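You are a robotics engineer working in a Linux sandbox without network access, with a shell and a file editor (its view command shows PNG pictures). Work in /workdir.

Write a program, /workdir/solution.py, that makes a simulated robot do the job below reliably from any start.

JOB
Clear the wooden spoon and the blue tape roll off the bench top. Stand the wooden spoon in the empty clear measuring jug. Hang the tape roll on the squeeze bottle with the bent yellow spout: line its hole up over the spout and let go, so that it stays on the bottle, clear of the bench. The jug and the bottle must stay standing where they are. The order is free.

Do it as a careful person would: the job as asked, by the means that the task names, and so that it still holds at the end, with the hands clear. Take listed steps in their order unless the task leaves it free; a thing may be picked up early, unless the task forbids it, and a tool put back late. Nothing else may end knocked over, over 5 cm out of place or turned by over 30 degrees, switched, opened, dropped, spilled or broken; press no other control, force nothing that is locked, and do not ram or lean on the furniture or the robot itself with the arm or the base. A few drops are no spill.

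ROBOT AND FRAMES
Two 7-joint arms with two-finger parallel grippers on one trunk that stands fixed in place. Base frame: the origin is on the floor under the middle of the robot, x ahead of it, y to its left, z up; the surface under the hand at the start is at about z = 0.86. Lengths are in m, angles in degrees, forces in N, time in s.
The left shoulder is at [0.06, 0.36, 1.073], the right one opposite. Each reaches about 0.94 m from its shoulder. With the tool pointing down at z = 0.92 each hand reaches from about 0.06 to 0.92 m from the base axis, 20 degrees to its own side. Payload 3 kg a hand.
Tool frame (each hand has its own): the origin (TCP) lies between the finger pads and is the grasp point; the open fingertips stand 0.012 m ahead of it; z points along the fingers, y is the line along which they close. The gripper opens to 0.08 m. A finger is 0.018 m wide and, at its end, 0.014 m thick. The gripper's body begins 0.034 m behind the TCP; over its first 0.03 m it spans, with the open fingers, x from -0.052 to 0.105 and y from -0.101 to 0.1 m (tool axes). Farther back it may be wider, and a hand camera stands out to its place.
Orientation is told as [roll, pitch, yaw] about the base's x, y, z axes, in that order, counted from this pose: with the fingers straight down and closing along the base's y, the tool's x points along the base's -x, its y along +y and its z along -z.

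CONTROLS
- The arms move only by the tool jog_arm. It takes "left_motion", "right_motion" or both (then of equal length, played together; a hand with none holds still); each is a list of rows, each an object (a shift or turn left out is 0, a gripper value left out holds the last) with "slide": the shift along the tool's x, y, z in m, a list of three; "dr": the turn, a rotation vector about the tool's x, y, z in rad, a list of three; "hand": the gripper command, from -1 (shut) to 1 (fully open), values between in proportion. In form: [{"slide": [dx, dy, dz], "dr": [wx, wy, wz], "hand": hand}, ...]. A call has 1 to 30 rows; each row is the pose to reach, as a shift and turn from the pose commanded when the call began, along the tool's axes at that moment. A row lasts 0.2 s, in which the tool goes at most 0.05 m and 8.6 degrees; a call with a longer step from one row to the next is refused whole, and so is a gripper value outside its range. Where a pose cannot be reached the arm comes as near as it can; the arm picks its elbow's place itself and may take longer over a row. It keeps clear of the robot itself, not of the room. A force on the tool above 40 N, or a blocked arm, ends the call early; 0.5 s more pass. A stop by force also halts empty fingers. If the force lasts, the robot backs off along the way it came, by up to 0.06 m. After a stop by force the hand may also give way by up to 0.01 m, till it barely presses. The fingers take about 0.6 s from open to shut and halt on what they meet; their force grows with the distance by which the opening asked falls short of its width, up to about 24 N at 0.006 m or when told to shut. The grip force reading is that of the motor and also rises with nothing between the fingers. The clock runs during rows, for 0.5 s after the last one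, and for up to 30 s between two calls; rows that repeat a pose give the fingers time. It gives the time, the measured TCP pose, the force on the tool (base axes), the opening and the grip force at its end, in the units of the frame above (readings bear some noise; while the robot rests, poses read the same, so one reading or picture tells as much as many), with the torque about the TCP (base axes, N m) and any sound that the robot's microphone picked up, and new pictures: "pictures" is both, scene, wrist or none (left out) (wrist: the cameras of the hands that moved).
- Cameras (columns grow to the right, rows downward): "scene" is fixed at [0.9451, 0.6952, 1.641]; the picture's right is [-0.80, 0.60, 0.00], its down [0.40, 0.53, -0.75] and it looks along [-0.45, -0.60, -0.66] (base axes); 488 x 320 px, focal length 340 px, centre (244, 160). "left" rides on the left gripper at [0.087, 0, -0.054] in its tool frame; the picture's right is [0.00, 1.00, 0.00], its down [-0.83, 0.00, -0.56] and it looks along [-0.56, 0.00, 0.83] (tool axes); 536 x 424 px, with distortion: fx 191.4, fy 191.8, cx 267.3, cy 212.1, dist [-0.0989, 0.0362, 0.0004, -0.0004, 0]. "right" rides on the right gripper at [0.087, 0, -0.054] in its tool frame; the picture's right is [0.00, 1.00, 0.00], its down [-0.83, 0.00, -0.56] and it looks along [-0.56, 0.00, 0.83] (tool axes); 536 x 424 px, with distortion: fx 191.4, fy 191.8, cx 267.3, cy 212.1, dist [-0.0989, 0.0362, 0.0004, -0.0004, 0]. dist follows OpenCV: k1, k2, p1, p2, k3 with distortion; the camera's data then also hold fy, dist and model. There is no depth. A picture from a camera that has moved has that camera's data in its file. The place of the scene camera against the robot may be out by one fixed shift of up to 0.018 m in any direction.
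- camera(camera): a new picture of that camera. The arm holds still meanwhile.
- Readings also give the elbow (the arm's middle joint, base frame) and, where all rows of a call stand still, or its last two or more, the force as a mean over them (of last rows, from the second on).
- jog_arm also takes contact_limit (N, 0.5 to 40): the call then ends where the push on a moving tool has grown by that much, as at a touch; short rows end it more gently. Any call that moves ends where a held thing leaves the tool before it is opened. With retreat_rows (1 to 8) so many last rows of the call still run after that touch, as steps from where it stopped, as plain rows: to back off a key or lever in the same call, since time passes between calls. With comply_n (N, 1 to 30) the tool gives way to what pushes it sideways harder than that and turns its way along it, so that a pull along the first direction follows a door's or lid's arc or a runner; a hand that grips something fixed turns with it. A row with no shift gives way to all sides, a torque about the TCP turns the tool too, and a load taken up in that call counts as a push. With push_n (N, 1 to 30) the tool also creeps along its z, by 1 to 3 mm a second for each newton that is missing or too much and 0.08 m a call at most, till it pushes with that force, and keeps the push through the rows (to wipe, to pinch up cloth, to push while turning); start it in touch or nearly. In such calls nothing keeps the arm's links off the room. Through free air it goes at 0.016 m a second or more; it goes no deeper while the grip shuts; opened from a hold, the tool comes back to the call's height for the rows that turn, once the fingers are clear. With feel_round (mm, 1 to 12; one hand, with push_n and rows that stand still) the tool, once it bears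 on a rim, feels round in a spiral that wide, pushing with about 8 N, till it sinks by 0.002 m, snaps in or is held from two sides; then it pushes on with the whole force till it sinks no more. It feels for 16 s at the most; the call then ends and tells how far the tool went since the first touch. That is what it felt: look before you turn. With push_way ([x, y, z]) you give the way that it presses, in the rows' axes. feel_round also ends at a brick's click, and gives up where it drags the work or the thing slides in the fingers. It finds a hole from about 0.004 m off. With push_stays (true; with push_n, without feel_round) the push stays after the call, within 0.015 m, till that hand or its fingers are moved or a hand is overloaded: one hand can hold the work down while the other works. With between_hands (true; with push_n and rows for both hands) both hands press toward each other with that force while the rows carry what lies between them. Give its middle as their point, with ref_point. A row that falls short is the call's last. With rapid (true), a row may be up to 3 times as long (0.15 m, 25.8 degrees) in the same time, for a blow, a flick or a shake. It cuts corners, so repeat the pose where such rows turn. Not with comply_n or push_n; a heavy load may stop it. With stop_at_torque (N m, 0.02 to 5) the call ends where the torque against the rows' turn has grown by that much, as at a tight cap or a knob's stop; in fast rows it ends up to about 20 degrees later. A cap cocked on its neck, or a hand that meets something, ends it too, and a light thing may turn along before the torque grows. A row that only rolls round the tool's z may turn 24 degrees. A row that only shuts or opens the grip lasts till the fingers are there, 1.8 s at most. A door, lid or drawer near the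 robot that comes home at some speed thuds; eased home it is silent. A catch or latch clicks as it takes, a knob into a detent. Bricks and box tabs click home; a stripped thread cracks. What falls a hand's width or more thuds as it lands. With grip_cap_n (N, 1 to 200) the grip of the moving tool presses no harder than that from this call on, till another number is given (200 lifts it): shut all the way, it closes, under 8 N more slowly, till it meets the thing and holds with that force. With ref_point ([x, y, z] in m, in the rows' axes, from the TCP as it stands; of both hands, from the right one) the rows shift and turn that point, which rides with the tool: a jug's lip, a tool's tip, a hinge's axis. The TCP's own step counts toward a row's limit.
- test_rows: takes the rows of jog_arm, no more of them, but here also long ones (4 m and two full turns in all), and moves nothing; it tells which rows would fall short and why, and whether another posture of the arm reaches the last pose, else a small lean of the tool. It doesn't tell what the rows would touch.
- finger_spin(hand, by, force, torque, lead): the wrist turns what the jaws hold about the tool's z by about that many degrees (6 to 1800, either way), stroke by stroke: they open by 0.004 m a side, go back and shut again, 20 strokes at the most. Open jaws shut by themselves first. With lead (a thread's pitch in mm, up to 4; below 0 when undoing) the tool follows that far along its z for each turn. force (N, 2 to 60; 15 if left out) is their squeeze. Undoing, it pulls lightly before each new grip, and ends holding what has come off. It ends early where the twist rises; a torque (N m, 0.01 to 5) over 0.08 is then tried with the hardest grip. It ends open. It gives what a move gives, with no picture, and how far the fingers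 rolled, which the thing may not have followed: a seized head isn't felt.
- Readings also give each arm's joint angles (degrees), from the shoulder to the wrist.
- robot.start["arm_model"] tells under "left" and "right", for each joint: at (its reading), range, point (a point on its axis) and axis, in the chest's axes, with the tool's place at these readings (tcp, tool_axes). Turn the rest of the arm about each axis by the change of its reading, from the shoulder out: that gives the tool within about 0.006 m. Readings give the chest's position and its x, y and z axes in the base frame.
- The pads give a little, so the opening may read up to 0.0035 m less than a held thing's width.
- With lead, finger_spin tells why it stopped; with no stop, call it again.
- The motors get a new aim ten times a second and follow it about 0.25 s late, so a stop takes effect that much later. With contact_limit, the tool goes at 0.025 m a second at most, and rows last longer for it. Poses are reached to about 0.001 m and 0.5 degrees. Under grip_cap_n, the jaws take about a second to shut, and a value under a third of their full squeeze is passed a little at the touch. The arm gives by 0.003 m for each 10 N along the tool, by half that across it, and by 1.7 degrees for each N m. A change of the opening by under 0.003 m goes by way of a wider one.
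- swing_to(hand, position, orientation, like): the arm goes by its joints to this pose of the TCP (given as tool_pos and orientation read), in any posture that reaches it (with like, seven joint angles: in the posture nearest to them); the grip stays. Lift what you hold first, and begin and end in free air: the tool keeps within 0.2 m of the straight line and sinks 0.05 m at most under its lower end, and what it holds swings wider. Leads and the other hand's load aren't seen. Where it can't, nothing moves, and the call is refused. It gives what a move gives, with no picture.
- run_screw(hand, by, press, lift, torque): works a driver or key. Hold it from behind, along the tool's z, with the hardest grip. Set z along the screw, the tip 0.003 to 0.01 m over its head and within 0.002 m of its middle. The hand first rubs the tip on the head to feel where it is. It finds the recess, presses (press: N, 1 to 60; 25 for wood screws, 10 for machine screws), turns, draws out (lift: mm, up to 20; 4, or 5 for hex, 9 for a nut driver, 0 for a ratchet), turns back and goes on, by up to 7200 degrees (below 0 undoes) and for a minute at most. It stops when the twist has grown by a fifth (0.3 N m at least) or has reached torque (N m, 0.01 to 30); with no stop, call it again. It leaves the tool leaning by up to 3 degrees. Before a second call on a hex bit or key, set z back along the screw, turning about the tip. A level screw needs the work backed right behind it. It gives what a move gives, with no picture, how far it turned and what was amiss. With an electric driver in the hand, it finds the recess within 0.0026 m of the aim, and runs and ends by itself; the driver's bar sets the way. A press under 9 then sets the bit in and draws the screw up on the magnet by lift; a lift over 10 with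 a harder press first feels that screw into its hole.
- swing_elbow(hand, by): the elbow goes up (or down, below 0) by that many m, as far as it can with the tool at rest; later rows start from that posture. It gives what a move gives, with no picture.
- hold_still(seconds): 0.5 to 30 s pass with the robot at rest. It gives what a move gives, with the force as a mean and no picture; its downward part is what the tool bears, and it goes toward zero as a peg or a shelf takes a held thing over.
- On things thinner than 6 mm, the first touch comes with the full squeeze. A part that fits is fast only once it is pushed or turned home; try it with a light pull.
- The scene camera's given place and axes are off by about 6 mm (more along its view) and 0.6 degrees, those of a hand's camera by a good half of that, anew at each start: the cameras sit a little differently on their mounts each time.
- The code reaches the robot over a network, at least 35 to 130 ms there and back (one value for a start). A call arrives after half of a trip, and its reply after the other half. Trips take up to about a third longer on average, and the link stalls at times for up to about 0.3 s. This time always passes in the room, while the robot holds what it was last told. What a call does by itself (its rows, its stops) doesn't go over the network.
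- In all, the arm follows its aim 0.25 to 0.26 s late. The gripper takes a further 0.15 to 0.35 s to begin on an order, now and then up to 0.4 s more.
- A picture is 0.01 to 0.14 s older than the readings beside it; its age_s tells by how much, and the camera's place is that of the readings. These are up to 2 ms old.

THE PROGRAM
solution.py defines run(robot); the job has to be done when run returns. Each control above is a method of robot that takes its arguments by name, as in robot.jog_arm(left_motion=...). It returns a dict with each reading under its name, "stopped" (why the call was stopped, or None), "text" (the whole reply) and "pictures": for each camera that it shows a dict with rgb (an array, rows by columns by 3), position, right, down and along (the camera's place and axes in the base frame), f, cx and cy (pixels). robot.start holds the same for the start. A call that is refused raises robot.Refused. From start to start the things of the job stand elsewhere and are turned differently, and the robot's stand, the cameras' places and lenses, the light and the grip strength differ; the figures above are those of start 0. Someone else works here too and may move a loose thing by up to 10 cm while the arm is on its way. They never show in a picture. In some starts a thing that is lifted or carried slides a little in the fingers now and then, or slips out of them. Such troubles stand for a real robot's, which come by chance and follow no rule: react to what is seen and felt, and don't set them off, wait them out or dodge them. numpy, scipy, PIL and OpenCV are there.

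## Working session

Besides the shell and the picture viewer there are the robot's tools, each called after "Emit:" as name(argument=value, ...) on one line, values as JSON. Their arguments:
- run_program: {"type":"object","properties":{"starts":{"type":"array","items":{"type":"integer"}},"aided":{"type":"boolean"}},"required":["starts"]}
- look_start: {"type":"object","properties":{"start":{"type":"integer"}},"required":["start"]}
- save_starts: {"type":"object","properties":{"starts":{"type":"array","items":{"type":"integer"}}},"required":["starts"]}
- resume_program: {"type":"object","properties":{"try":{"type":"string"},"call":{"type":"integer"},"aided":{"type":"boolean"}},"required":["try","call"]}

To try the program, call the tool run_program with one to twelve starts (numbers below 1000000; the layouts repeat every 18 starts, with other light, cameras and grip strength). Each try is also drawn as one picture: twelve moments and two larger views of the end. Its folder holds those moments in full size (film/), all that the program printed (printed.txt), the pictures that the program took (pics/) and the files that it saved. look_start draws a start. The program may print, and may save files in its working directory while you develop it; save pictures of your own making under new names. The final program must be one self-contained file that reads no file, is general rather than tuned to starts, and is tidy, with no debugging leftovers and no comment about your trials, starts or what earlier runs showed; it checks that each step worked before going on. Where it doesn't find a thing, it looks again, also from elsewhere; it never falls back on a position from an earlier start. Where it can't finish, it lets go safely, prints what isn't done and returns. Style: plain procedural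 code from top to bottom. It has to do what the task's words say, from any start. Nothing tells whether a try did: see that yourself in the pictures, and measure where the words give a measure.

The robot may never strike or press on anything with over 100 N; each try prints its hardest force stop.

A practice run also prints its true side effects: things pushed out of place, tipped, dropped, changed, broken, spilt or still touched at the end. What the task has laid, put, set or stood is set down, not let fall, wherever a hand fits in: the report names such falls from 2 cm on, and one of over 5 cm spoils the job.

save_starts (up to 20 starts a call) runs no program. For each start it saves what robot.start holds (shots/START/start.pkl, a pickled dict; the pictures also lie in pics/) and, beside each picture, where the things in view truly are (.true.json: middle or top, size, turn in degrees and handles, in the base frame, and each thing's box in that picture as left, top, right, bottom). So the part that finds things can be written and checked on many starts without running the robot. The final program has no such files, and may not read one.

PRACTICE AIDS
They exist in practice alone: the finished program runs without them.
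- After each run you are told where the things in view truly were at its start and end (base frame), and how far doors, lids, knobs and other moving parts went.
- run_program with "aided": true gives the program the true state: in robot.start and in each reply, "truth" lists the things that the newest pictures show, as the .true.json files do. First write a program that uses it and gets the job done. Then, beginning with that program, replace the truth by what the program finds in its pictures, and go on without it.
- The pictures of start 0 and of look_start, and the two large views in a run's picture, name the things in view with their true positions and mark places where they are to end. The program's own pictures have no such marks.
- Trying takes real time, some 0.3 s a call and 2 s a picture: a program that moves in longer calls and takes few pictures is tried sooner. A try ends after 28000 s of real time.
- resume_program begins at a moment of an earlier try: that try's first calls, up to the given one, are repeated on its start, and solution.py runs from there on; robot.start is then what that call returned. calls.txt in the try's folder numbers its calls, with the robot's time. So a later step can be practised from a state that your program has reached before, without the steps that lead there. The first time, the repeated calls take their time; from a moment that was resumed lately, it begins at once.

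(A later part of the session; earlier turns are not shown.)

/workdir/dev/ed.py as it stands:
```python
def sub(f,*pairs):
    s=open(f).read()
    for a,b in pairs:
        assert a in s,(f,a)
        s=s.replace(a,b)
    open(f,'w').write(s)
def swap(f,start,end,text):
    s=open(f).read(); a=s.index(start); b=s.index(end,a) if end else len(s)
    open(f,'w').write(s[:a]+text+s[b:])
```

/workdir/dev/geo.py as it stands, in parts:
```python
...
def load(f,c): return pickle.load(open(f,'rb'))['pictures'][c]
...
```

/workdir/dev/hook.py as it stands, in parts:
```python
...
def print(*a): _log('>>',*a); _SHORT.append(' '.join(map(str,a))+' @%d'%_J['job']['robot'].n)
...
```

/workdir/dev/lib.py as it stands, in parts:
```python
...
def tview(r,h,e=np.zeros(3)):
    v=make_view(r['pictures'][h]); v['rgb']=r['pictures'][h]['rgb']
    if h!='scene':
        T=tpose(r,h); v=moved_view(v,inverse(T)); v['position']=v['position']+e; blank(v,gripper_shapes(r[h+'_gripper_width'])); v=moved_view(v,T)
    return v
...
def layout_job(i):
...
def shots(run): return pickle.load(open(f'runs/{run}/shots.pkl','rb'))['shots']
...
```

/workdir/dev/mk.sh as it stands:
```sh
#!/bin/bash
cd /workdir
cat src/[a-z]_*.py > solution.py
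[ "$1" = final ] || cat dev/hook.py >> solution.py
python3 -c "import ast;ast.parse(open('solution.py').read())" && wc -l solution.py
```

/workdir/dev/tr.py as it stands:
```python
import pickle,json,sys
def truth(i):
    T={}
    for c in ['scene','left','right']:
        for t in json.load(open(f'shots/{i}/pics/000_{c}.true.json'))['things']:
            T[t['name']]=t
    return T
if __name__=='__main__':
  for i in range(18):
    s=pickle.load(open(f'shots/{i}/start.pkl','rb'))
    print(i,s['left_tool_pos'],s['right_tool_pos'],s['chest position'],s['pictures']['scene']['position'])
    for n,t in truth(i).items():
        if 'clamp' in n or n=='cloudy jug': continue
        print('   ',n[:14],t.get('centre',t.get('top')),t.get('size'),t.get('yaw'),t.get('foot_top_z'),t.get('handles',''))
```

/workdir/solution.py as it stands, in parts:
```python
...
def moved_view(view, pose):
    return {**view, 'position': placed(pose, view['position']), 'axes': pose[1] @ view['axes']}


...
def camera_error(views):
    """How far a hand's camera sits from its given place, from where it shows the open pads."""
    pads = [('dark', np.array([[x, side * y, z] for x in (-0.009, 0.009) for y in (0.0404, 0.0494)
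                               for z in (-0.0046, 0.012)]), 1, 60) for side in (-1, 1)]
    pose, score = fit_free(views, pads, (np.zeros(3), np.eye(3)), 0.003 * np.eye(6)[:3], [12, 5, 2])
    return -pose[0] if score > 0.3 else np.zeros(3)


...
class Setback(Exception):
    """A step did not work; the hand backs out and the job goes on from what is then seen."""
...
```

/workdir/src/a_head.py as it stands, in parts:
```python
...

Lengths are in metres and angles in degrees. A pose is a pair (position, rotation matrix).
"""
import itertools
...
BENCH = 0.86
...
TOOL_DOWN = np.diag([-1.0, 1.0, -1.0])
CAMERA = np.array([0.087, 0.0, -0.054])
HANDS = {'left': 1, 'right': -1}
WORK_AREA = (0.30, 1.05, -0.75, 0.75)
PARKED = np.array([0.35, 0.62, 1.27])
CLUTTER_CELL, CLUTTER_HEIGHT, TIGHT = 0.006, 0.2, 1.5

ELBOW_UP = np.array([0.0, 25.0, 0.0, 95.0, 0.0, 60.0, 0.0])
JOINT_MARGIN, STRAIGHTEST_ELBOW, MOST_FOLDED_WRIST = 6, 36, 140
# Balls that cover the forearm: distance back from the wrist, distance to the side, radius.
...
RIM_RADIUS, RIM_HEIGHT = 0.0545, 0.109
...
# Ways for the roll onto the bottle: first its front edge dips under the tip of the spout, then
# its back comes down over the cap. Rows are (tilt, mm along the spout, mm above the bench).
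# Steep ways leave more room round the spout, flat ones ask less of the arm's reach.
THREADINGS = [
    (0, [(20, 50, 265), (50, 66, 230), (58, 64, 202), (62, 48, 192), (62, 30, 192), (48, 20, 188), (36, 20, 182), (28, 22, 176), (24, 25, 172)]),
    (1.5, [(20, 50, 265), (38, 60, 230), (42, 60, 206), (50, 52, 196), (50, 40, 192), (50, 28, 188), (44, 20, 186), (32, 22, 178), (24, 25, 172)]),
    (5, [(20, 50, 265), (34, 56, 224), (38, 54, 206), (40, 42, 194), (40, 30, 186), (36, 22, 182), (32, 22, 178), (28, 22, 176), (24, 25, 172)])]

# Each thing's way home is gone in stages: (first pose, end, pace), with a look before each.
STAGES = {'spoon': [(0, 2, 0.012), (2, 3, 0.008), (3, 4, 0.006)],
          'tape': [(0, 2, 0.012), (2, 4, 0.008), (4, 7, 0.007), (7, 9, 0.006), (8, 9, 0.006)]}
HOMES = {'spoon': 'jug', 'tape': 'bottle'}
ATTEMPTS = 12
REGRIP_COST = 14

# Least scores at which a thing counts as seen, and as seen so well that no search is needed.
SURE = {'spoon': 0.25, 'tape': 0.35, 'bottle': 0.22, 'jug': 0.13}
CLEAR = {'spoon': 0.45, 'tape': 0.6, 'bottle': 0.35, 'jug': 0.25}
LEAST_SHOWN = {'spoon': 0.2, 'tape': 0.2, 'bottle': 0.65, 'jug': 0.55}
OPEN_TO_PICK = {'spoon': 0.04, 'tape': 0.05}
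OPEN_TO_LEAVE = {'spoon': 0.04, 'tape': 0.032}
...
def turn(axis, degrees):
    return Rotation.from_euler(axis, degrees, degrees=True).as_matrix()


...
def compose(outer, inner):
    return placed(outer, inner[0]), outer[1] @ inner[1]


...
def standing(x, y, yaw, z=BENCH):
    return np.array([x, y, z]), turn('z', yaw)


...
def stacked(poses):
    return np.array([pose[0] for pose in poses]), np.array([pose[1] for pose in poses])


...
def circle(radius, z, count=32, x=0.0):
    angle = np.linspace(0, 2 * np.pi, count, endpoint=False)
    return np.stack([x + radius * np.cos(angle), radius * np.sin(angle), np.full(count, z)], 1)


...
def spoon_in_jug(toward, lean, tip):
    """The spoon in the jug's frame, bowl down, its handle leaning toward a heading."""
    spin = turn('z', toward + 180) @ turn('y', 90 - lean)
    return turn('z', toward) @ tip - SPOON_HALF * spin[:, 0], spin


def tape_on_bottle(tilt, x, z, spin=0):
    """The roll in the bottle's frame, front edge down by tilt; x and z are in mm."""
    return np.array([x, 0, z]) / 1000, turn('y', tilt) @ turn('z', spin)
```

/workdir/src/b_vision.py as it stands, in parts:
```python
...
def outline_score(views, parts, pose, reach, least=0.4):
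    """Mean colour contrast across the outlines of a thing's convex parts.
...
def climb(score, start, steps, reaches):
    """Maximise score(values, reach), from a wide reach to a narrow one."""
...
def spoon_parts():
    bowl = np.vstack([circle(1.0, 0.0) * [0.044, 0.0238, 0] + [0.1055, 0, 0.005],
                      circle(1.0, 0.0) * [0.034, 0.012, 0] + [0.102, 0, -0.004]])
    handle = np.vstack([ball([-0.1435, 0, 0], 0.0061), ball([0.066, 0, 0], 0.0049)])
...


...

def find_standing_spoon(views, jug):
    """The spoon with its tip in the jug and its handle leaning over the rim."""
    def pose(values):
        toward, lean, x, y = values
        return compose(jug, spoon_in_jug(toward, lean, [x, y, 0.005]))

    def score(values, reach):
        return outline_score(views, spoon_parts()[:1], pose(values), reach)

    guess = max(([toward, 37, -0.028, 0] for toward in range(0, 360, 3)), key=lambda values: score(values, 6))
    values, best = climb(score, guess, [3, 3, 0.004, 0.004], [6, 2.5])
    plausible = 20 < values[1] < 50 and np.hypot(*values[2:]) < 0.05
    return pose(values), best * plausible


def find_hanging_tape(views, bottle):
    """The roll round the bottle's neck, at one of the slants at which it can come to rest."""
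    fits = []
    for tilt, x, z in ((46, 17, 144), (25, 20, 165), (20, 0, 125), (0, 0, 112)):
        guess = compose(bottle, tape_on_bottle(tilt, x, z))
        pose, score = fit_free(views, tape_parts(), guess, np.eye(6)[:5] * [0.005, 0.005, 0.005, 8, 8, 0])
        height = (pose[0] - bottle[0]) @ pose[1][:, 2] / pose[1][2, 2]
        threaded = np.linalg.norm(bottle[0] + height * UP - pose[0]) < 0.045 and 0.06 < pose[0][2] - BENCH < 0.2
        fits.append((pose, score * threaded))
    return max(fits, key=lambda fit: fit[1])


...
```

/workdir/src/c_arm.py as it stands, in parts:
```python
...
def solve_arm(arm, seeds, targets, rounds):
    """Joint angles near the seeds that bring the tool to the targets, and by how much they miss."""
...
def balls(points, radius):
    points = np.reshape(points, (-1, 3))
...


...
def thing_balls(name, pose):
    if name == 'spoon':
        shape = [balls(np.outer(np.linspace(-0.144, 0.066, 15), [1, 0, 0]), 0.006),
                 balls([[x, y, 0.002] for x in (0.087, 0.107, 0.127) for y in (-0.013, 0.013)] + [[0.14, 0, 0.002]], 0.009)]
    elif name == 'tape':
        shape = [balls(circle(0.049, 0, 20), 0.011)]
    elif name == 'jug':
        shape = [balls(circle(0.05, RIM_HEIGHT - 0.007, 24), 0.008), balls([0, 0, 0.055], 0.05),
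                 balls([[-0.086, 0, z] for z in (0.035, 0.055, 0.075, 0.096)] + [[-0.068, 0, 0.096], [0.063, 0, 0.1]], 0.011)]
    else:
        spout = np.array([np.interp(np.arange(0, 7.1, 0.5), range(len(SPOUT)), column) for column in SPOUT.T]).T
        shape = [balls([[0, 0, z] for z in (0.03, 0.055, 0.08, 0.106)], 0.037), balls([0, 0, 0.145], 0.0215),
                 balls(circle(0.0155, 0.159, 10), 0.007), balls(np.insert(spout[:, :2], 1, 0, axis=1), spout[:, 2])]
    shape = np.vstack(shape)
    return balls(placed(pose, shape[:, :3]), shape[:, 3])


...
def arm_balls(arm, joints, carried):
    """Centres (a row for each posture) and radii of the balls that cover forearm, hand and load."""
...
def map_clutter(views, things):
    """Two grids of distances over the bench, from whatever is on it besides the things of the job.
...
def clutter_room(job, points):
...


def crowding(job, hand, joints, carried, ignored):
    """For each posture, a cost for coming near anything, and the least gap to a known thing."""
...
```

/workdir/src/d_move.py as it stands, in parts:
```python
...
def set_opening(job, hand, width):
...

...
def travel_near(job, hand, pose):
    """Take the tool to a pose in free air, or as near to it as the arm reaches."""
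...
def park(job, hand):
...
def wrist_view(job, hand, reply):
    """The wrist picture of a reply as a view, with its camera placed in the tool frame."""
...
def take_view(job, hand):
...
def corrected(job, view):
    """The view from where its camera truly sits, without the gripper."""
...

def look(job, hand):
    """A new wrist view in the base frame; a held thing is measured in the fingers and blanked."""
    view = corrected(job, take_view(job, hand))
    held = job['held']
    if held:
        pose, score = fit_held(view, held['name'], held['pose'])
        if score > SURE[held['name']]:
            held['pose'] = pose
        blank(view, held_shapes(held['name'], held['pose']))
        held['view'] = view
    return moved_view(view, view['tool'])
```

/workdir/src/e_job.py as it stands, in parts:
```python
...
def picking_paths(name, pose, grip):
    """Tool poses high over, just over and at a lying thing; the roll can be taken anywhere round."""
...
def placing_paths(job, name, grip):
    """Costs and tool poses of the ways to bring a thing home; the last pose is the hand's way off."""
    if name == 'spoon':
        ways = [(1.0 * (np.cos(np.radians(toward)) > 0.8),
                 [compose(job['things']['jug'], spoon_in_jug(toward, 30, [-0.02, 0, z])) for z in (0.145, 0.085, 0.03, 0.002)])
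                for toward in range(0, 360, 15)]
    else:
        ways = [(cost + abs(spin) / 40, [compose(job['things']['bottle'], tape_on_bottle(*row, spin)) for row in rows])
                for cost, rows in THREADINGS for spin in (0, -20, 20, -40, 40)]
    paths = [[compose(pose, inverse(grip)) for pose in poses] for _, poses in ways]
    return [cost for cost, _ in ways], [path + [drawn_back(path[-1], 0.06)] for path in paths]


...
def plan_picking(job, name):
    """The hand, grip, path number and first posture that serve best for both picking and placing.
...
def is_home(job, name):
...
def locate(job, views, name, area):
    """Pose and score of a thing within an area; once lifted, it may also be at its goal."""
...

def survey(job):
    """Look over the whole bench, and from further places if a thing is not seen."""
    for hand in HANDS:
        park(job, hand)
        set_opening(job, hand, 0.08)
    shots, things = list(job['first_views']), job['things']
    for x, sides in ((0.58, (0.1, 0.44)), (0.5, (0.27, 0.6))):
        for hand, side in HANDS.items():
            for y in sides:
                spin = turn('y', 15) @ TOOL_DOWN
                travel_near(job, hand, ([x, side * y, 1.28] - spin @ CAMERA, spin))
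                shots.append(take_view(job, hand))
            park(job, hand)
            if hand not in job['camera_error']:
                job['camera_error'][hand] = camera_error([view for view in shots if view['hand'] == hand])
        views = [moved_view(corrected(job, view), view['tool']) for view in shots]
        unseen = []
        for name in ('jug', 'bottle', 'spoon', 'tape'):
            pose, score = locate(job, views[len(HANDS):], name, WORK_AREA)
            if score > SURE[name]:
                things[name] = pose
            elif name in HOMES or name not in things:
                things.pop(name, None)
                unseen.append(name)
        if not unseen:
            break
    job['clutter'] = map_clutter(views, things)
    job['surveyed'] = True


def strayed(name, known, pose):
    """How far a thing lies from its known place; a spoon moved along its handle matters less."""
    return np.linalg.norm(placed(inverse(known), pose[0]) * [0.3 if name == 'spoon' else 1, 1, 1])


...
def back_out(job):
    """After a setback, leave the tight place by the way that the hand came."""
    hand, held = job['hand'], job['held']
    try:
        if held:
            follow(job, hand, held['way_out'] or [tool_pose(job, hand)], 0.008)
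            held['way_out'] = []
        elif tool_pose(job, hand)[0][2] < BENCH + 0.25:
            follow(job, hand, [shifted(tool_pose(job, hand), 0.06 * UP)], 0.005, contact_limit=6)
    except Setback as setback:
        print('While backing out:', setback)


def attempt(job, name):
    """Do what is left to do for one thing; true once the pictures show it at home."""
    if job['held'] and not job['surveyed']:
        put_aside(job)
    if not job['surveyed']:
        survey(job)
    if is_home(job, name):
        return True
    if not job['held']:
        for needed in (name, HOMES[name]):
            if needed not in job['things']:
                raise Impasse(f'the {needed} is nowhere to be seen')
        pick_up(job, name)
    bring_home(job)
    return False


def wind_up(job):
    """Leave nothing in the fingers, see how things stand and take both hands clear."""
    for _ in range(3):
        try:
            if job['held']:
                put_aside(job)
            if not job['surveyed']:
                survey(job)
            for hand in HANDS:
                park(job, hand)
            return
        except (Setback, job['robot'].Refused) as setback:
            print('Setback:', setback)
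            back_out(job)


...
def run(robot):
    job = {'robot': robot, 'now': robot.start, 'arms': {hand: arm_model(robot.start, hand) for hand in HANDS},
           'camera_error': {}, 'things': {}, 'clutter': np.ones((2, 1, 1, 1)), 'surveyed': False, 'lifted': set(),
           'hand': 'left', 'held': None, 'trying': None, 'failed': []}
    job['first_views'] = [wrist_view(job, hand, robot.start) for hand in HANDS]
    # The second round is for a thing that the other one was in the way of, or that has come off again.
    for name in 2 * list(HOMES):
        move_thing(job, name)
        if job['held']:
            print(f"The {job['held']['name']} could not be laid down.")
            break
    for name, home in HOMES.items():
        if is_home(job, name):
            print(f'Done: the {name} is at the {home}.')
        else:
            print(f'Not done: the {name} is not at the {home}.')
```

```bash
cd /workdir && grep -v "held spoon" runs/018_start43/log.txt | cut -c1-120; echo; grep -v "held spoon\|locate jug\|locate bottle" runs/018_start37/log.txt | cut -c1-120 | head -60
```

```text
  locate jug [ 0.75  -0.389  0.86 ] 0.26
  locate bottle [0.738 0.162 0.86 ] 0.47
  locate spoon [0.588 0.1   0.866] 0.67
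  locate tape [0.862 0.378 0.869] 0.8
plan spoon right style 0 path 0 [ 29.  29.   7.  95.   5.  55. -81.] t 29.9
  refit 17 spoon s0.53 [-1.2 -2.7] -0.2 err [-3 -1  0]
  refit 19 spoon s0.39 [ 0.3 -0. ] 0.2 err [-2 -1  0]
place 10 [ 16.  31. -16.  68. -42.  93. -77.]
  refit 25 jug s0.61 [-1.7 -1.6] -0.0 err [-3  0 -1]
place 10 [ 15.  30. -16.  68. -40.  93. -78.]
  locate jug [ 0.75  -0.388  0.86 ] 0.21
  locate bottle [0.738 0.162 0.86 ] 0.47
  locate spoon [ 0.738 -0.438  0.981] 0.26 0.65
  locate tape [0.862 0.378 0.869] 0.8
plan tape left style 10 path 4 [  16.   39.  -19.   86.  -24.   44. -102.] t 98.6
  swing 50 1.2s [-1.  0.  1. -0. -1.  0.  0.] [ 0.   0.2 -0.4]
  refit 51 tape s0.96 [ 1.1 -0.9] 0.0 err [1 0 0]
  refit 53 tape s0.91 [-0.3  0.1] 0.0 err [1 0 0]
  held tape s1.02 [-0.9 48.1  7.4] turn [-0.3  1.1 -0.2] w 0.0234 err [0 0 1]
place 10 [  12.   28.    1.   73.   -4.   69. -164.]
  held tape s1.00 [-1.3 48.2  7.6] turn [1.5 6.1 0.8] w 0.0229 err [0 0 0]
  refit 60 bottle s0.49 [-0.2  0.8] -3.2 err [ 0  0 -1]
>> Setback: the tape cannot be brought home in this grip
  locate jug [ 0.75  -0.387  0.86 ] 0.24
  locate bottle [0.738 0.163 0.86 ] 0.48
  locate spoon [ 0.739 -0.438  0.977] 0.29 0.67
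  locate tape [0.744 0.384 0.869] 0.88 0.07
plan tape left style 11 path 5 [ 25.  22. -22. 111. -44.  50. -70.] t 172.4
  swing 81 1.2s [-1.  0.  1. -1. -0.  0. -0.] [ 0.2 -0.2  0. ]
  refit 82 tape s0.94 [ 0.9 -1.1] 0.0 err [0 1 0]
  refit 84 tape s0.90 [0.  0.5] 0.0 err [0 1 0]
  held tape s0.99 [-4.  47.9  6.4] turn [ 0.1 -0.7  0.1] w 0.0236 err [0 0 1]
place 5 [  13.   22.   -1.   86.   -7.   51. -161.]
  held tape s0.97 [-4.6 48.4  6.2] turn [0.2 0.1 0.2] w 0.0236 err [0 0 0]
  refit 90 bottle s0.58 [ 1.8 -0.2] -3.0 err [2 0 0]
place 10 [  12.   23.    0.   85.   -6.   51. -164.]
  held tape s0.98 [-4.3 48.7  6.6] turn [0. 0. 0.] w 0.0236 err [ 0 -1  0]
  held tape s0.98 [-4.5 48.5  5.7] turn [ 0.1 -0.3  0.1] w 0.0236 err [ 0 -1  1]
  held tape s0.99 [-4.5 48.5  6.1] turn [-0.7  0.4 -0.6] w 0.0234 err [0 0 1]
  held tape s0.99 [-3.8 48.4  5.9] turn [ 0.1 -0.1  0.1] w 0.0234 err [0 0 1]
  held tape s0.97 [-4.3 48.5  6.2] turn [-0.2  0.1 -0.2] w 0.0234 err [0 0 0]
  locate jug [ 0.75  -0.389  0.86 ] 0.25
  locate bottle [0.738 0.163 0.86 ] 0.36
  locate spoon [ 0.782 -0.499  0.866] 0.29 0.0
  locate tape [0.753 0.162 1.004] 0.13 0.61
plan spoon right style 0 path 0 [ -24.   49.   13.   60.   -2.   75. -115.] t 254.0
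  swing 122 1.2s [ 0. -0. -0.  1. -0. -0. -0.] [-0.2  0.1  0. ]
  refit 123 spoon s0.09 [-3.4 -2.1] -6.4 err [  37  -58 -115]
  refit 123 spoon s0.10 [0.9 2.1] -0.4 err [  37  -61 -115]
  refit 123 spoon s0.11 [0.7 0.2] -1.3 err [  36  -42 -115]
  locate spoon [ 0.777 -0.486  0.866] 0.11 0.0
>> Setback: the spoon is not where it was
  locate jug [ 0.75  -0.388  0.86 ] 0.24
  locate bottle [0.738 0.163 0.86 ] 0.35
  locate spoon [ 0.739 -0.443  0.984] 0.28 0.64
  locate tape [0.753 0.162 1.004] 0.14 0.6
>> Done: the spoon is at the jug.
>> Done: the tape is at the bottle.

  locate spoon [ 0.782 -0.047  0.866] 0.72
  locate tape [0.611 0.214 0.869] 0.86
plan spoon right style 8 path 0 [ 35.  58. -24.  47.  26.  75. 113.] t 30.1
  swing 19 1.1s [-1. -0.  2.  0. -2. -0.  0.] [-0.3 -0.2 -0.1]
  refit 20 spoon s0.70 [2.3 2.7] -0.2 err [ 1 -1  0]
  refit 22 spoon s0.00 [ 14.2 -10.8] 1.9 err [34 35  0]
>> Setback: the spoon has left its place
plan spoon right style 8 path 0 [ 36.  60. -27.  44.  29.  77. 113.] t 58.0
  refit 26 spoon s0.05 [ -0.2 -16.1] -17.9 err [20 29  0]
  refit 26 spoon s0.65 [-2.5  6.5] -1.2 err [ 1 -1  0]
  refit 26 spoon s0.42 [ 0.7 15.2] -1.0 err [10 77  0]
  locate spoon [ 0.765 -0.091  0.866] 0.65
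  refit 28 spoon s0.52 [0.7 4.2] -0.3 err [1 3 0]
place 7 [ -2.  13.   4. 100.  55. 103.  57.]
  refit 35 jug s0.68 [-0.9 -0.7] 0.0 err [-2 -3 -1]
place 7 [ -2.  13.   4. 100.  55. 104.  56.]
  locate spoon [ 0.573 -0.166  0.983] 0.2 0.62
  locate tape [0.611 0.215 0.869] 0.85
plan tape left style 8 path 10 [ 26.  20.  -6. 105.  -2.  75.  -9.] t 125.4
  swing 60 1.3s [-1. -0.  1. -0.  0. -0.  0.] [ 0.   0.3 -0.2]
  refit 61 tape s0.97 [-0.9 -0.9] 0.0 err [ 0 -1  0]
  refit 63 tape s0.95 [-0.5  0.9] 0.0 err [-1  0  0]
STOP 66 148.0 stopped in row 9 (left hand): the held thing left the tool; the commanded pose is now the measured one
>> Setback: the tape is not in the fingers
  locate spoon [ 0.573 -0.165  0.983] 0.2 0.64
  locate tape [0.589 0.205 0.869] 0.9 0.07
plan tape left style 6 path 23 [  5.   3.   6. 139.   3.  18.  -6.] t 179.6
  refit 83 tape s0.96 [0.1 0.4] 0.0 err [0 0 0]
  refit 85 tape s0.90 [-0.4 -0.3] 0.0 err [0 0 0]
STOP 88 203.3 stopped in row 9 (left hand): the held thing left the tool; the commanded pose is now the measured one
>> Setback: the tape is not in the fingers
  locate spoon [ 0.574 -0.166  0.983] 0.2 0.63
  locate tape [0.611 0.224 0.869] 0.87 0.08
plan tape left style 10 path 8 [ 28.  19.  -4. 107. -17.  81. -30.] t 235.1
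  swing 105 1.2s [-0. -1.  1.  1. -0. -0.  0.] [ 0.   0.  -0.4]
  refit 106 tape s0.96 [-0.9  0.2] 0.0 err [ 0 -1  0]
  refit 108 tape s0.96 [-0.4  0. ] 0.0 err [-1 -1  0]
STOP 111 258.8 stopped in row 8 (left hand): the held thing left the tool; the commanded pose is now the measured one
>> Setback: the tape is not in the fingers
  locate spoon [ 0.574 -0.166  0.982] 0.2 0.61
  locate tape [0.612 0.223 0.869] 0.86 0.08
plan tape left style 9 path 8 [ 20.   8.  -2. 123.  -6.  55. -37.] t 290.5
  refit 128 tape s0.96 [-0.2  0. ] 0.0 err [ 0 -1  0]
  refit 130 tape s0.95 [-0.3  0.2] 0.0 err [-1  0  0]
  held tape s0.97 [-0.8 48.3  9.1] turn [ 0.2 -0.1  0. ] w 0.0233 err [ 0  0 -1]
place 5 [  -9.   36.   25.   61.   -3.   90. -108.]
  held tape s0.97 [-1.7 48.8  8.2] turn [0.4 0.1 0.1] w 0.0233 err [ 0 -2  0]
  refit 136 bottle s0.51 [-0.6 -0.9] -0.6 err [-2 -3  0]
place 5 [  -1.   34.   11.   62.    5.   89. -112.]
  held tape s0.96 [-1.6 48.8  8.6] turn [ 0.1 -0.1  0. ] w 0.0233 err [ 0 -1  0]
  held tape s0.91 [-2.1 49.   9.7] turn [-0.3  0.3 -0. ] w 0.0233 err [-1 -2  0]
  held tape s0.91 [-2.4 49.1  9.4] turn [-0.  -0.2 -0. ] w 0.0233 err [ 0 -2  1]
  held tape s0.90 [-2.7 48.9  9.6] turn [-0.   0.1 -0. ] w 0.0233 err [-1 -2  1]
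  held tape s0.97 [-1.9 48.6  9.3] turn [0.1 2.4 0. ] w 0.0224 err [-1 -2  0]
  locate spoon [ 0.573 -0.166  0.983] 0.2 0.59
  locate tape [0.781 0.188 1.003] 0.14 0.48
>> Done: the spoon is at the jug.
>> Done: the tape is at the bottle.
```

View /workdir/runs/018_start43/film.png

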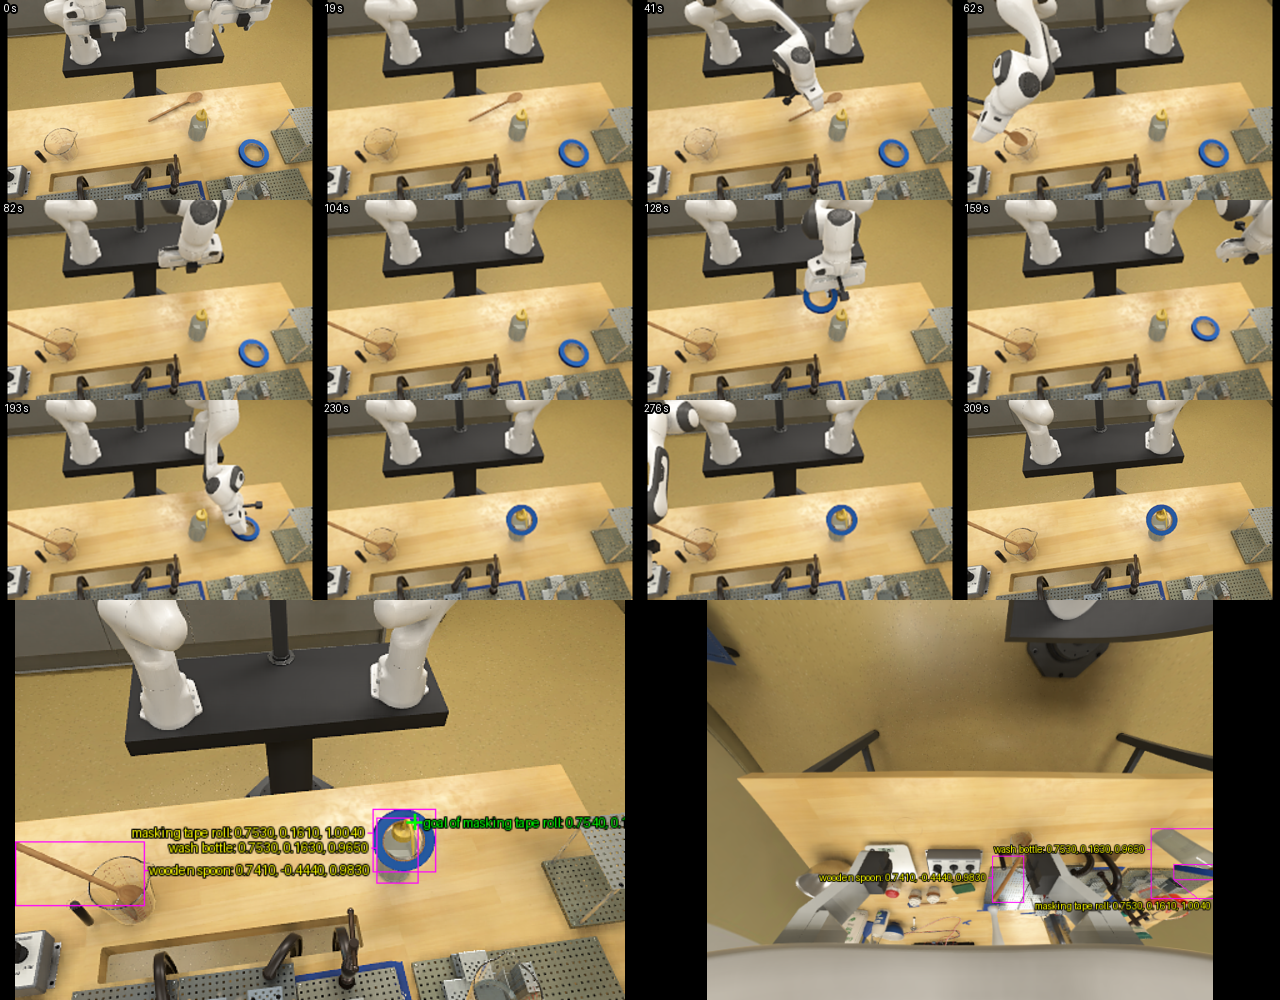

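```bash
cd /workdir && python3 - <<'E'
import glob,re
for f in sorted(glob.glob('runs/01[4-8]*/all.txt')):
    L=open(f).read().splitlines(); out=[]
    for a,b,c in zip(L,L[1:],L[2:]):
        g=lambda s:(float(re.search(r' w([\d.]+)',s)[1]),float(re.search(r' g([\d.]+)',s)[1]))
        if g(a)[1]<5 and g(b)[1]>10 and 0.005<g(b)[0]:
            z=float(re.search(r'\[[-\d.]+, [-\d.]+, ([\d.]+)\]',c)[1]); p=re.search(r'\] \[[-\d.]+, ([-\d.]+)',b)[1]
            out.append('%.1f/%.0fN/p%s->%.1f%s'%(g(b)[0]*1000,g(b)[1],p[:-2],g(c)[0]*1000,' DROP z%.3f'%z if g(c)[0]<.005 else ''))
    print(f[5:-8],' | '.join(out))
E
grep -h STOP runs/01[4-8]*/log.txt | cut -c1-75
```

```text
014_start0 11.0/24N/p-7->11.1 | 23.2/25N/p-20->23.2
014_start3 11.0/28N/p-7->11.0 | 22.6/28N/p20->22.6
014_start4 10.9/38N/p-7->10.9 | 21.6/38N/p-20->21.6
015_start1 21.9/28N/p19->21.8 | 23.5/28N/p-19->23.5 | 10.4/28N/p6->10.4
015_start2 10.9/42N/p7->10.9 | 10.9/41N/p-8->10.8 | 22.1/40N/p19->22.1
015_start5 11.6/27N/p-19->11.6 | 22.4/27N/p20->22.4
015_start6 10.9/34N/p-8->10.9 | 22.0/35N/p19->22.0 | 23.5/35N/p19->23.5 | 23.2/36N/p7->23.2
015_start7 11.2/27N/p-8->11.2 | 23.8/26N/p32->23.8 | 22.8/27N/p41->22.8
015_start8 23.6/26N/p20->23.5 | 10.8/25N/p8->10.8
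016_start1 11.0/28N/p5->11.0 | 23.4/28N/p19->23.4
016_start13 23.5/24N/p20->23.5
016_start16 10.9/29N/p-8->11.0 | 22.6/29N/p20->22.6
016_start7 11.2/27N/p-8->11.2 | 23.6/27N/p40->23.6
016_start8 10.8/25N/p-7->10.8 | 21.8/25N/p-19->0.0 DROP z0.967 | 23.2/25N/p-20->23.2 | 24.0/25N/p20->24.0
016_start9 11.0/36N/p-8->11.0 | 23.0/36N/p32->23.0
017_start10 10.9/37N/p-8->10.9 | 21.5/36N/p19->0.0 DROP z0.955 | 22.0/36N/p-19->21.6
017_start11 10.5/44N/p-7->10.5 | 23.3/44N/p20->23.3
017_start13 10.7/24N/p6->10.7 | 22.0/24N/p-20->22.0
017_start15 11.1/34N/p-8->11.1 | 22.7/34N/p20->22.7
017_start16 11.1/29N/p-8->11.2 | 22.5/29N/p32->22.5
017_start7 10.9/26N/p-8->10.9 | 23.1/27N/p40->23.1
018_start12 10.7/40N/p-8->10.7 | 22.9/40N/p-20->0.0 DROP z0.968 | 23.2/40N/p-20->23.2
018_start14 11.0/31N/p-8->10.9 | 21.7/30N/p19->21.7
018_start16 11.3/29N/p-8->11.3 | 23.6/29N/p20->23.6
018_start17 10.9/29N/p-7->10.7 | 22.9/29N/p-20->22.9
018_start37 10.5/36N/p6->10.5 | 22.2/36N/p20->0.0 DROP z0.969 | 23.3/36N/p-19->0.0 DROP z0.967 | 23.5/36N/p32->0.0 DROP z0.942 | 23.3/36N/p8->23.3
018_start41 11.3/27N/p-8->0.1 DROP z0.965 | 11.4/27N/p-20->11.4 | 21.8/27N/p20->21.8
018_start43 11.2/34N/p-7->11.1 | 23.4/34N/p31->23.4 | 23.6/34N/p41->23.6
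018_start45 11.1/27N/p-8->0.0 DROP z0.964 | 11.2/26N/p6->11.2 | 22.5/26N/p32->22.5
STOP 21 45.8 stopped in row 5 (right hand): the force on the tool changed b
STOP 21 45.2 stopped in row 3 (left hand): the force on the tool changed by
STOP 28 53.8 stopped in row 2 (left hand): the force on the tool changed by
STOP 36 70.6 stopped in row 5 (left hand): the force on the tool changed by
STOP 44 81.2 stopped in row 2 (left hand): the force on the tool changed by
STOP 51 93.2 stopped in row 5 (left hand): the force on the tool changed by
STOP 59 105.2 stopped in row 5 (left hand): the force on the tool changed b
STOP 67 116.7 stopped in row 5 (left hand): the force on the tool changed b
STOP 75 133.2 stopped in row 2 (left hand): the force on the tool changed b
STOP 83 149.3 stopped in row 2 (left hand): the force on the tool changed b
STOP 90 161.3 stopped in row 2 (left hand): the force on the tool passed it
STOP 59 116.1 stopped in row 5 (right hand): the force on the tool changed 
STOP 20 43.2 stopped in row 5 (right hand): the force on the tool changed b
STOP 146 224.6 stopped in row 1 (right hand): the force on the tool passed 
STOP 214 338.3 stopped in row 5 (left hand): the force on the tool changed 
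STOP 61 126.2 stopped in row 22 (left hand): the force on the tool passed i
STOP 70 146.1 stopped in row 12 (left hand): the arm was blocked (hand on s
STOP 71 147.2 stopped in row 4 (left hand): the arm was blocked; the comman
STOP 31 63.7 stopped in row 1 (right hand): the force on the tool passed it
STOP 69 146.1 stopped in row 18 (left hand): the force on the tool passed i
STOP 72 153.2 stopped in row 12 (left hand): the force on the tool passed i
STOP 58 126.6 stopped in row 10 (left hand): the held thing left the tool; 
STOP 83 180.2 stopped in row 10 (left hand): the held thing left the tool; 
STOP 58 124.7 stopped in row 9 (left hand): the held thing left the tool; t
STOP 65 127.5 stopped in row 4 (left hand): the arm was blocked; the comman
STOP 66 128.5 stopped in row 3 (left hand): the arm was blocked; the comman
STOP 57 127.6 stopped in row 10 (left hand): the held thing left the tool; 
STOP 66 148.0 stopped in row 9 (left hand): the held thing left the tool; t
STOP 88 203.3 stopped in row 9 (left hand): the held thing left the tool; t
STOP 111 258.8 stopped in row 8 (left hand): the held thing left the tool; 
STOP 35 79.0 stopped in row 10 (left hand): the held thing left the tool; t
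STOP 23 54.3 stopped in row 9 (right hand): the held thing left the tool; t
```

```bash
cd /workdir && cat > /tmp/e9.py <<'E'
exec(open('dev/ed.py').read())
swap('src/b_vision.py','def find_standing_spoon','def find_hanging_tape','''def find_standing_spoon(views, jug):
    """The spoon with its tip on the jug's floor and its handle leaning over the rim."""
    def pose(values):
        lean, x, y = np.clip(values[1:], (28, -0.04, -0.025), (44, -0.005, 0.025))
        return compose(jug, spoon_in_jug(values[0], lean, [x, y, 0.005]))

    def score(values, reach):
        return outline_score(views, spoon_parts()[:1], pose(values), reach)

    guesses = [[toward, 37, -0.028, y] for toward in range(0, 360, 3) for y in (-0.012, 0, 0.012)]
    values, best = climb(score, max(guesses, key=lambda v: score(v, 6)), [3, 3, 0.004, 0.004], [6, 2.5])
    return pose(values), best


''')
E
python3 /tmp/e9.py; cat > dev/t22.py <<'E'
from lib import *
def one(run):
    D=pickle.load(open(f'runs/{run}/shots.pkl','rb'))['shots']; out=[]
    k=0
    while k+4<=len(D):
        G=D[k:k+4]
        if all(d['held'] is None and min(d[h+'_gripper_width'] for h in HANDS)>0.075 for d in G):
            k+=4; cam=D[-1]['cam']; V=[tview(d,list(d['pictures'])[0],cam[list(d['pictures'])[0]]) for d in G]
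            T={t['name']:t for d in G for t in d['truth']}; jug=D[-1]['things']['jug']; bottle=D[-1]['things']['bottle']
            t0=time.time(); p,s=find_standing_spoon(V,jug); t=T['wooden spoon']['centre']
            out.append('%s%.2f'%('S' if t[2]>.9 else 'l',s)+('(%d)'%(1000*np.linalg.norm(p[0]-t)) if t[2]>.9 else ''))
            p,s=find_hanging_tape(V,bottle); t=T['masking tape roll']['centre']
            out[-1]+=' %s%.2f'%('H' if t[2]>.9 else 'l',s)+('(%d)'%(1000*np.linalg.norm(p[0]-t)) if t[2]>.9 else '')
        else: k+=1
    return run+' '+' | '.join(out)
import multiprocessing as mp
print('\n'.join(mp.Pool(2).map(one,[r[5:] for r in sorted(glob.glob('runs/01[78]*'))],1)))
E
time OMP_NUM_THREADS=1 python3 dev/t22.py
```

```text
017_start10 l0.03 l0.04 | S0.71(7) l0.02 | S0.71(8) l0.04 | S0.72(5) H0.56(7)
017_start11 l0.06 l0.06 | S0.73(5) l0.06 | S0.71(5) H0.44(8)
017_start13 l0.05 l0.02 | S0.77(1) l0.02 | S0.77(1) H0.86(1)
017_start15 l0.05 l0.00 | S0.62(4) l0.00 | S0.63(4) H0.80(0)
017_start16 l0.10 l0.00 | S0.74(5) l0.00 | S0.67(4) H0.84(1)
017_start7 l0.09 l0.05 | S0.64(5) l0.10 | S0.64(7) H0.61(1)
018_start12 l0.11 l0.00 | S0.53(5) l0.00 | S0.54(5) l0.00 | S0.54(6) H0.78(1)
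018_start14 l0.03 l0.00 | S0.61(8) l0.00 | S0.62(7) H0.67(1)
018_start16 l0.09 l0.00 | S0.76(2) l0.00 | S0.74(2) H0.87(1)
018_start17 l0.07 l0.04 | S0.69(4) l0.04 | S0.68(4) H0.81(0)
018_start37 l0.05 l0.08 | S0.62(3) l0.08 | S0.64(4) l0.08 | S0.63(2) l0.08 | S0.61(3) l0.08 | S0.59(4) H0.44(2)
018_start41 l0.06 l0.00 | l0.03 l0.00 | S0.63(1) l0.00 | S0.64(1) H0.92(0)
018_start43 l0.10 l0.10 | S0.62(3) l0.10 | S0.59(5) l0.04 | S0.65(4) H0.61(1) | S0.65(3) H0.60(1)
018_start45 l0.02 l0.10 | l0.02 l0.09 | S0.76(6) l0.09 | S0.76(5) H0.86(1)
real	0m39.201s
user	1m13.176s
sys	0m0.619s
```

```bash
cd /workdir && cat > dev/t23.py <<'E'
from lib import *
C=[(1,.783,-.043,-97),(1,.813,-.1,-96),(1,.796,-.119,-89),(1,.795,-.093,-91),(1,.804,-.081,-90),(1,.815,.011,-101),(1,.80,-.01,-97),(1,.79,.0,-97),(5,.762,-.13,-91),(5,.767,-.1,-91),(5,.752,-.102,-98),(5,.76,-.05,-91),(5,.78,-.03,-91),(9,.721,-.071,-94)]
def one(c):
    job=layout_job(c[0]); job['things']['spoon']=standing(*c[1:],BENCH+.006)
    try: hand,style,grip,num,q=plan_picking(job,'spoon')
    except Impasse: return c,'none'
    T=picking_paths('spoon',job['things']['spoon'],grip)[0][-1]; qq=solve_arm(job['arms'][hand],q[None],stacked([T]),20)[0]
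    cc,r=arm_balls(job['arms'][hand],qq,np.zeros((0,4))); room=clutter_room(job,cc)-r
    return c,hand,style,'black %.3f links %.3f'%(room[0].min(),room[0][0][r>.03].min()),cc[0,room[0][0].argmin()],'gap',crowding(job,hand,qq,np.zeros((0,4)),['spoon'])[1]
import multiprocessing as mp
for r in mp.Pool(2).map(one,C,1): print(*r)
E
OMP_NUM_THREADS=1 python3 dev/t23.py
```

```text
(1, 0.783, -0.043, -97) right 8 black 0.015 links 0.072 [ 0.876 -0.026  0.937] gap [0.056]
(1, 0.813, -0.1, -96) right 26 black 0.004 links 0.077 [ 0.903 -0.11   0.921] gap [0.059]
(1, 0.796, -0.119, -89) right 14 black 0.011 links 0.070 [ 0.885 -0.03   0.937] gap [0.063]
(1, 0.795, -0.093, -91) right 2 black 0.014 links 0.071 [ 0.886 -0.054  0.919] gap [0.061]
(1, 0.804, -0.081, -90) right 8 black 0.001 links 0.075 [ 0.895 -0.07   0.919] gap [0.061]
(1, 0.815, 0.011, -101) none
(1, 0.8, -0.01, -97) left 13 black 0.015 links 0.072 [0.9   0.06  0.922] gap [0.012]
(1, 0.79, 0.0, -97) left 15 black 0.016 links 0.068 [0.888 0.057 0.935] gap [0.012]
(5, 0.762, -0.13, -91) right 6 black 0.008 links 0.065 [ 0.831 -0.09   0.919] gap [0.049]
(5, 0.767, -0.1, -91) left 4 black 0.006 links 0.048 [ 0.859 -0.022  0.916] gap [0.019]
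(5, 0.752, -0.102, -98) right 8 black 0.008 links 0.064 [ 0.846 -0.085  0.921] gap [0.045]
(5, 0.76, -0.05, -91) left 22 black 0.027 links 0.092 [0.853 0.075 0.923] gap [0.028]
(5, 0.78, -0.03, -91) left 22 black 0.036 links 0.096 [0.873 0.095 0.923] gap [0.05]
(9, 0.721, -0.071, -94) right 6 black -0.000 links 0.055 [ 0.798 -0.038  0.97 ] gap [0.083]
```

```bash
cd /workdir && cat > /tmp/e10.py <<'E'
exec(open('dev/ed.py').read())
sub('src/a_head.py',
('''Lengths are in metres and angles in degrees. A pose is a pair (position, rotation matrix).
''','''The wrist cameras survey the bench, and models of the four things are fitted to the pictures.
For each thing a hand and a grip are chosen that suit both the picking and the placing. Every
step is checked; after a setback the hand backs out and the job goes on from what is then seen.

Lengths are in metres and angles in degrees. A pose is a pair (position, rotation matrix).
'''),
("""PARKED = np.array([0.35, 0.62, 1.27])
CLUTTER_CELL, CLUTTER_HEIGHT, TIGHT = 0.006, 0.2, 1.5
""","""PARKED = np.array([0.35, 0.62, 1.27])
# Places for each hand's camera, as (x, distances to its own side); the second set is a reserve.
LOOKOUTS, LOOKOUT_HEIGHT = [(0.58, (0.1, 0.44)), (0.5, (0.27, 0.6))], 1.28
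CLUTTER_CELL, CLUTTER_HEIGHT = 0.006, 0.2
"""),
("""    (0, [(20, 50, 265), (50, 66, 230), (58, 64, 202), (62, 48, 192), (62, 30, 192), (48, 20, 188), (36, 20, 182), (28, 22, 176), (24, 25, 172)]),
    (1.5, [(20, 50, 265), (38, 60, 230), (42, 60, 206), (50, 52, 196), (50, 40, 192), (50, 28, 188), (44, 20, 186), (32, 22, 178), (24, 25, 172)]),
    (5, [(20, 50, 265), (34, 56, 224), (38, 54, 206), (40, 42, 194), (40, 30, 186), (36, 22, 182), (32, 22, 178), (28, 22, 176), (24, 25, 172)])]
""","""    (0, [(20, 50, 265), (50, 66, 230), (58, 64, 202), (62, 48, 192), (62, 30, 192),
         (48, 20, 188), (36, 20, 182), (28, 22, 176), (24, 25, 172)]),
    (1.5, [(20, 50, 265), (38, 60, 230), (42, 60, 206), (50, 52, 196), (50, 40, 192),
           (50, 28, 188), (44, 20, 186), (32, 22, 178), (24, 25, 172)]),
    (5, [(20, 50, 265), (34, 56, 224), (38, 54, 206), (40, 42, 194), (40, 30, 186),
         (36, 22, 182), (32, 22, 178), (28, 22, 176), (24, 25, 172)])]
"""),
("""# its back comes down over the cap. Rows are (tilt, mm along the spout, mm above the bench).
""","""# its back comes down over the cap. Each has a cost and rows of (tilt, mm along, mm above the bench).
"""),
("""REGRIP_COST = 14
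""","""# The cost of laying a thing down to take it anew, and the crowding above which the arm feels its way.
REGRIP_COST, TIGHT = 14, 1.5
"""),
("""LEAST_SHOWN =""","""# Least share of a thing that must show past the hand for its place to be checked.
LEAST_SHOWN ="""),
("""OPEN_TO_PICK =""","""# Openings of the gripper.
OPEN_TO_PICK ="""),
("""turn('y', tilt) @ turn('z', spin)
""","""turn('y', tilt) @ turn('z', spin)


"""))
sub('src/c_arm.py',
("""        shape = [balls(np.outer(np.linspace(-0.144, 0.066, 15), [1, 0, 0]), 0.006),
                 balls([[x, y, 0.002] for x in (0.087, 0.107, 0.127) for y in (-0.013, 0.013)] + [[0.14, 0, 0.002]], 0.009)]
""","""        bowl = [[x, y, 0.002] for x in (0.087, 0.107, 0.127) for y in (-0.013, 0.013)] + [[0.14, 0, 0.002]]
        shape = [balls(np.outer(np.linspace(-0.144, 0.066, 15), [1, 0, 0]), 0.006), balls(bowl, 0.009)]
"""),
("""        shape = [balls(circle(0.05, RIM_HEIGHT - 0.007, 24), 0.008), balls([0, 0, 0.055], 0.05),
                 balls([[-0.086, 0, z] for z in (0.035, 0.055, 0.075, 0.096)] + [[-0.068, 0, 0.096], [0.063, 0, 0.1]], 0.011)]
""","""        handle = [[-0.086, 0, z] for z in (0.035, 0.055, 0.075, 0.096)] + [[-0.068, 0, 0.096]]
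        shape = [balls(circle(0.05, RIM_HEIGHT - 0.007, 24), 0.008), balls([0, 0, 0.055], 0.05),
                 balls(handle, 0.011), balls([0.063, 0, 0.1], 0.011)]
"""))
sub('src/e_job.py',
("""        ways = [(1.0 * (np.cos(np.radians(toward)) > 0.8),
                 [compose(job['things']['jug'], spoon_in_jug(toward, 30, [-0.02, 0, z])) for z in (0.145, 0.085, 0.03, 0.002)])
                for toward in range(0, 360, 15)]
""","""        tips = [[-0.02, 0, z] for z in (0.145, 0.085, 0.03, 0.002)]
        ways = [(1.0 * (np.cos(np.radians(toward)) > 0.8),
                 [compose(job['things']['jug'], spoon_in_jug(toward, 30, tip)) for tip in tips])
                for toward in range(0, 360, 15)]
"""),
("""    except Setback as setback:
        print('While backing out:', setback)""","""    except (Setback, job['robot'].Refused) as setback:
        print('While backing out:', setback)"""),
("        if is_home(job, name):\n            print(f'Done","        if job['surveyed'] and is_home(job, name):\n            print(f'Done"),
("print(f'Not done: the {name} is not at the {home}.')","print(f'Not done: the {name} is not seen at the {home}.')"),
)
swap('src/e_job.py','def survey','def strayed','''def look_out(job, hand, x, sides):
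    """Views of the bench from places on the hand's own side; it ends parked."""
    spin, shots = turn('y', 15) @ TOOL_DOWN, []
    for y in sides:
        travel_near(job, hand, ([x, HANDS[hand] * y, LOOKOUT_HEIGHT] - spin @ CAMERA, spin))
        shots.append(take_view(job, hand))
    park(job, hand)
    if hand not in job['camera_error']:
        job['camera_error'][hand] = camera_error([job['first_views'][hand], *shots])
    return [in_base_frame(corrected(job, view)) for view in shots]


def survey(job):
    """Look over the whole bench, and from further places if a thing is not seen."""
    for hand in HANDS:
        park(job, hand)
        set_opening(job, hand, 0.08)
    things, unseen, views = job['things'], ['jug', 'bottle', 'spoon', 'tape'], []
    for x, sides in LOOKOUTS:
        latest = [view for hand in HANDS for view in look_out(job, hand, x, sides)]
        views += latest
        for name in list(unseen):
            pose, score = locate(job, latest, name, WORK_AREA)
            if score > SURE[name]:
                things[name] = pose
                unseen.remove(name)
            elif name in HOMES:
                things.pop(name, None)
        if not unseen:
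            break
    views += [in_base_frame(corrected(job, view)) for view in job['first_views'].values()]
    job['clutter'] = map_clutter(views, things)
    job['surveyed'] = True


''')
sub('src/e_job.py',("[wrist_view(job, hand, robot.start) for hand in HANDS]","{hand: wrist_view(job, hand, robot.start) for hand in HANDS}"))
sub('src/d_move.py',("    return moved_view(view, view['tool'])\n","    return in_base_frame(view)\n"),
("def look(job, hand):","def in_base_frame(view):\n    return moved_view(view, view['tool'])\n\n\ndef look(job, hand):"))
E
python3 /tmp/e10.py; bash dev/mk.sh final; awk 'length>120{print FILENAME":"FNR": "length}' src/*.py; python3 -m pyflakes solution.py 2>&1 | head; python3 - <<'E'
import re,ast
s=open('/workdir/solution.py').read(); t=ast.parse(s)
names=[n.name for n in t.body if isinstance(n,(ast.FunctionDef,ast.ClassDef))]+[x.id for n in t.body if isinstance(n,ast.Assign) for x in ast.walk(n.targets[0]) if isinstance(x,ast.Name)]
print([n for n in names if len(re.findall(r'\b'+n+r'\b',s))<2], re.findall(r'\n\n\n\n+',s))
E
bash dev/mk.sh
```

```text
1195 solution.py
python3.13: No module named pyflakes
[] []
1248 solution.py
```

```bash
cd /workdir && bash dev/mk.sh && cat >> solution.py <<'E'

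_loc=locate; _c={'tape':0,'home':0}
def locate(job,v,name,area):
    r=_loc(job,v,name,area)
    if area is WORK_AREA and not job['surveyed'] and _c['tape']<4:
        _c['tape']+=1; return r[0],0.0
    return r
_wh=way_home
def way_home(job):
    _c['home']+=1
    if _c['home']==2:
        job['surveyed']=False; raise Setback('forced')
    return _wh(job)
_wr=within_reach
def within_reach(job,hand,path):
    return _wr(job,hand,path) and not (job['held']['name']=='tape' and len(path)<=6)
ATTEMPTS=4
E
```

```text
1248 solution.py
```

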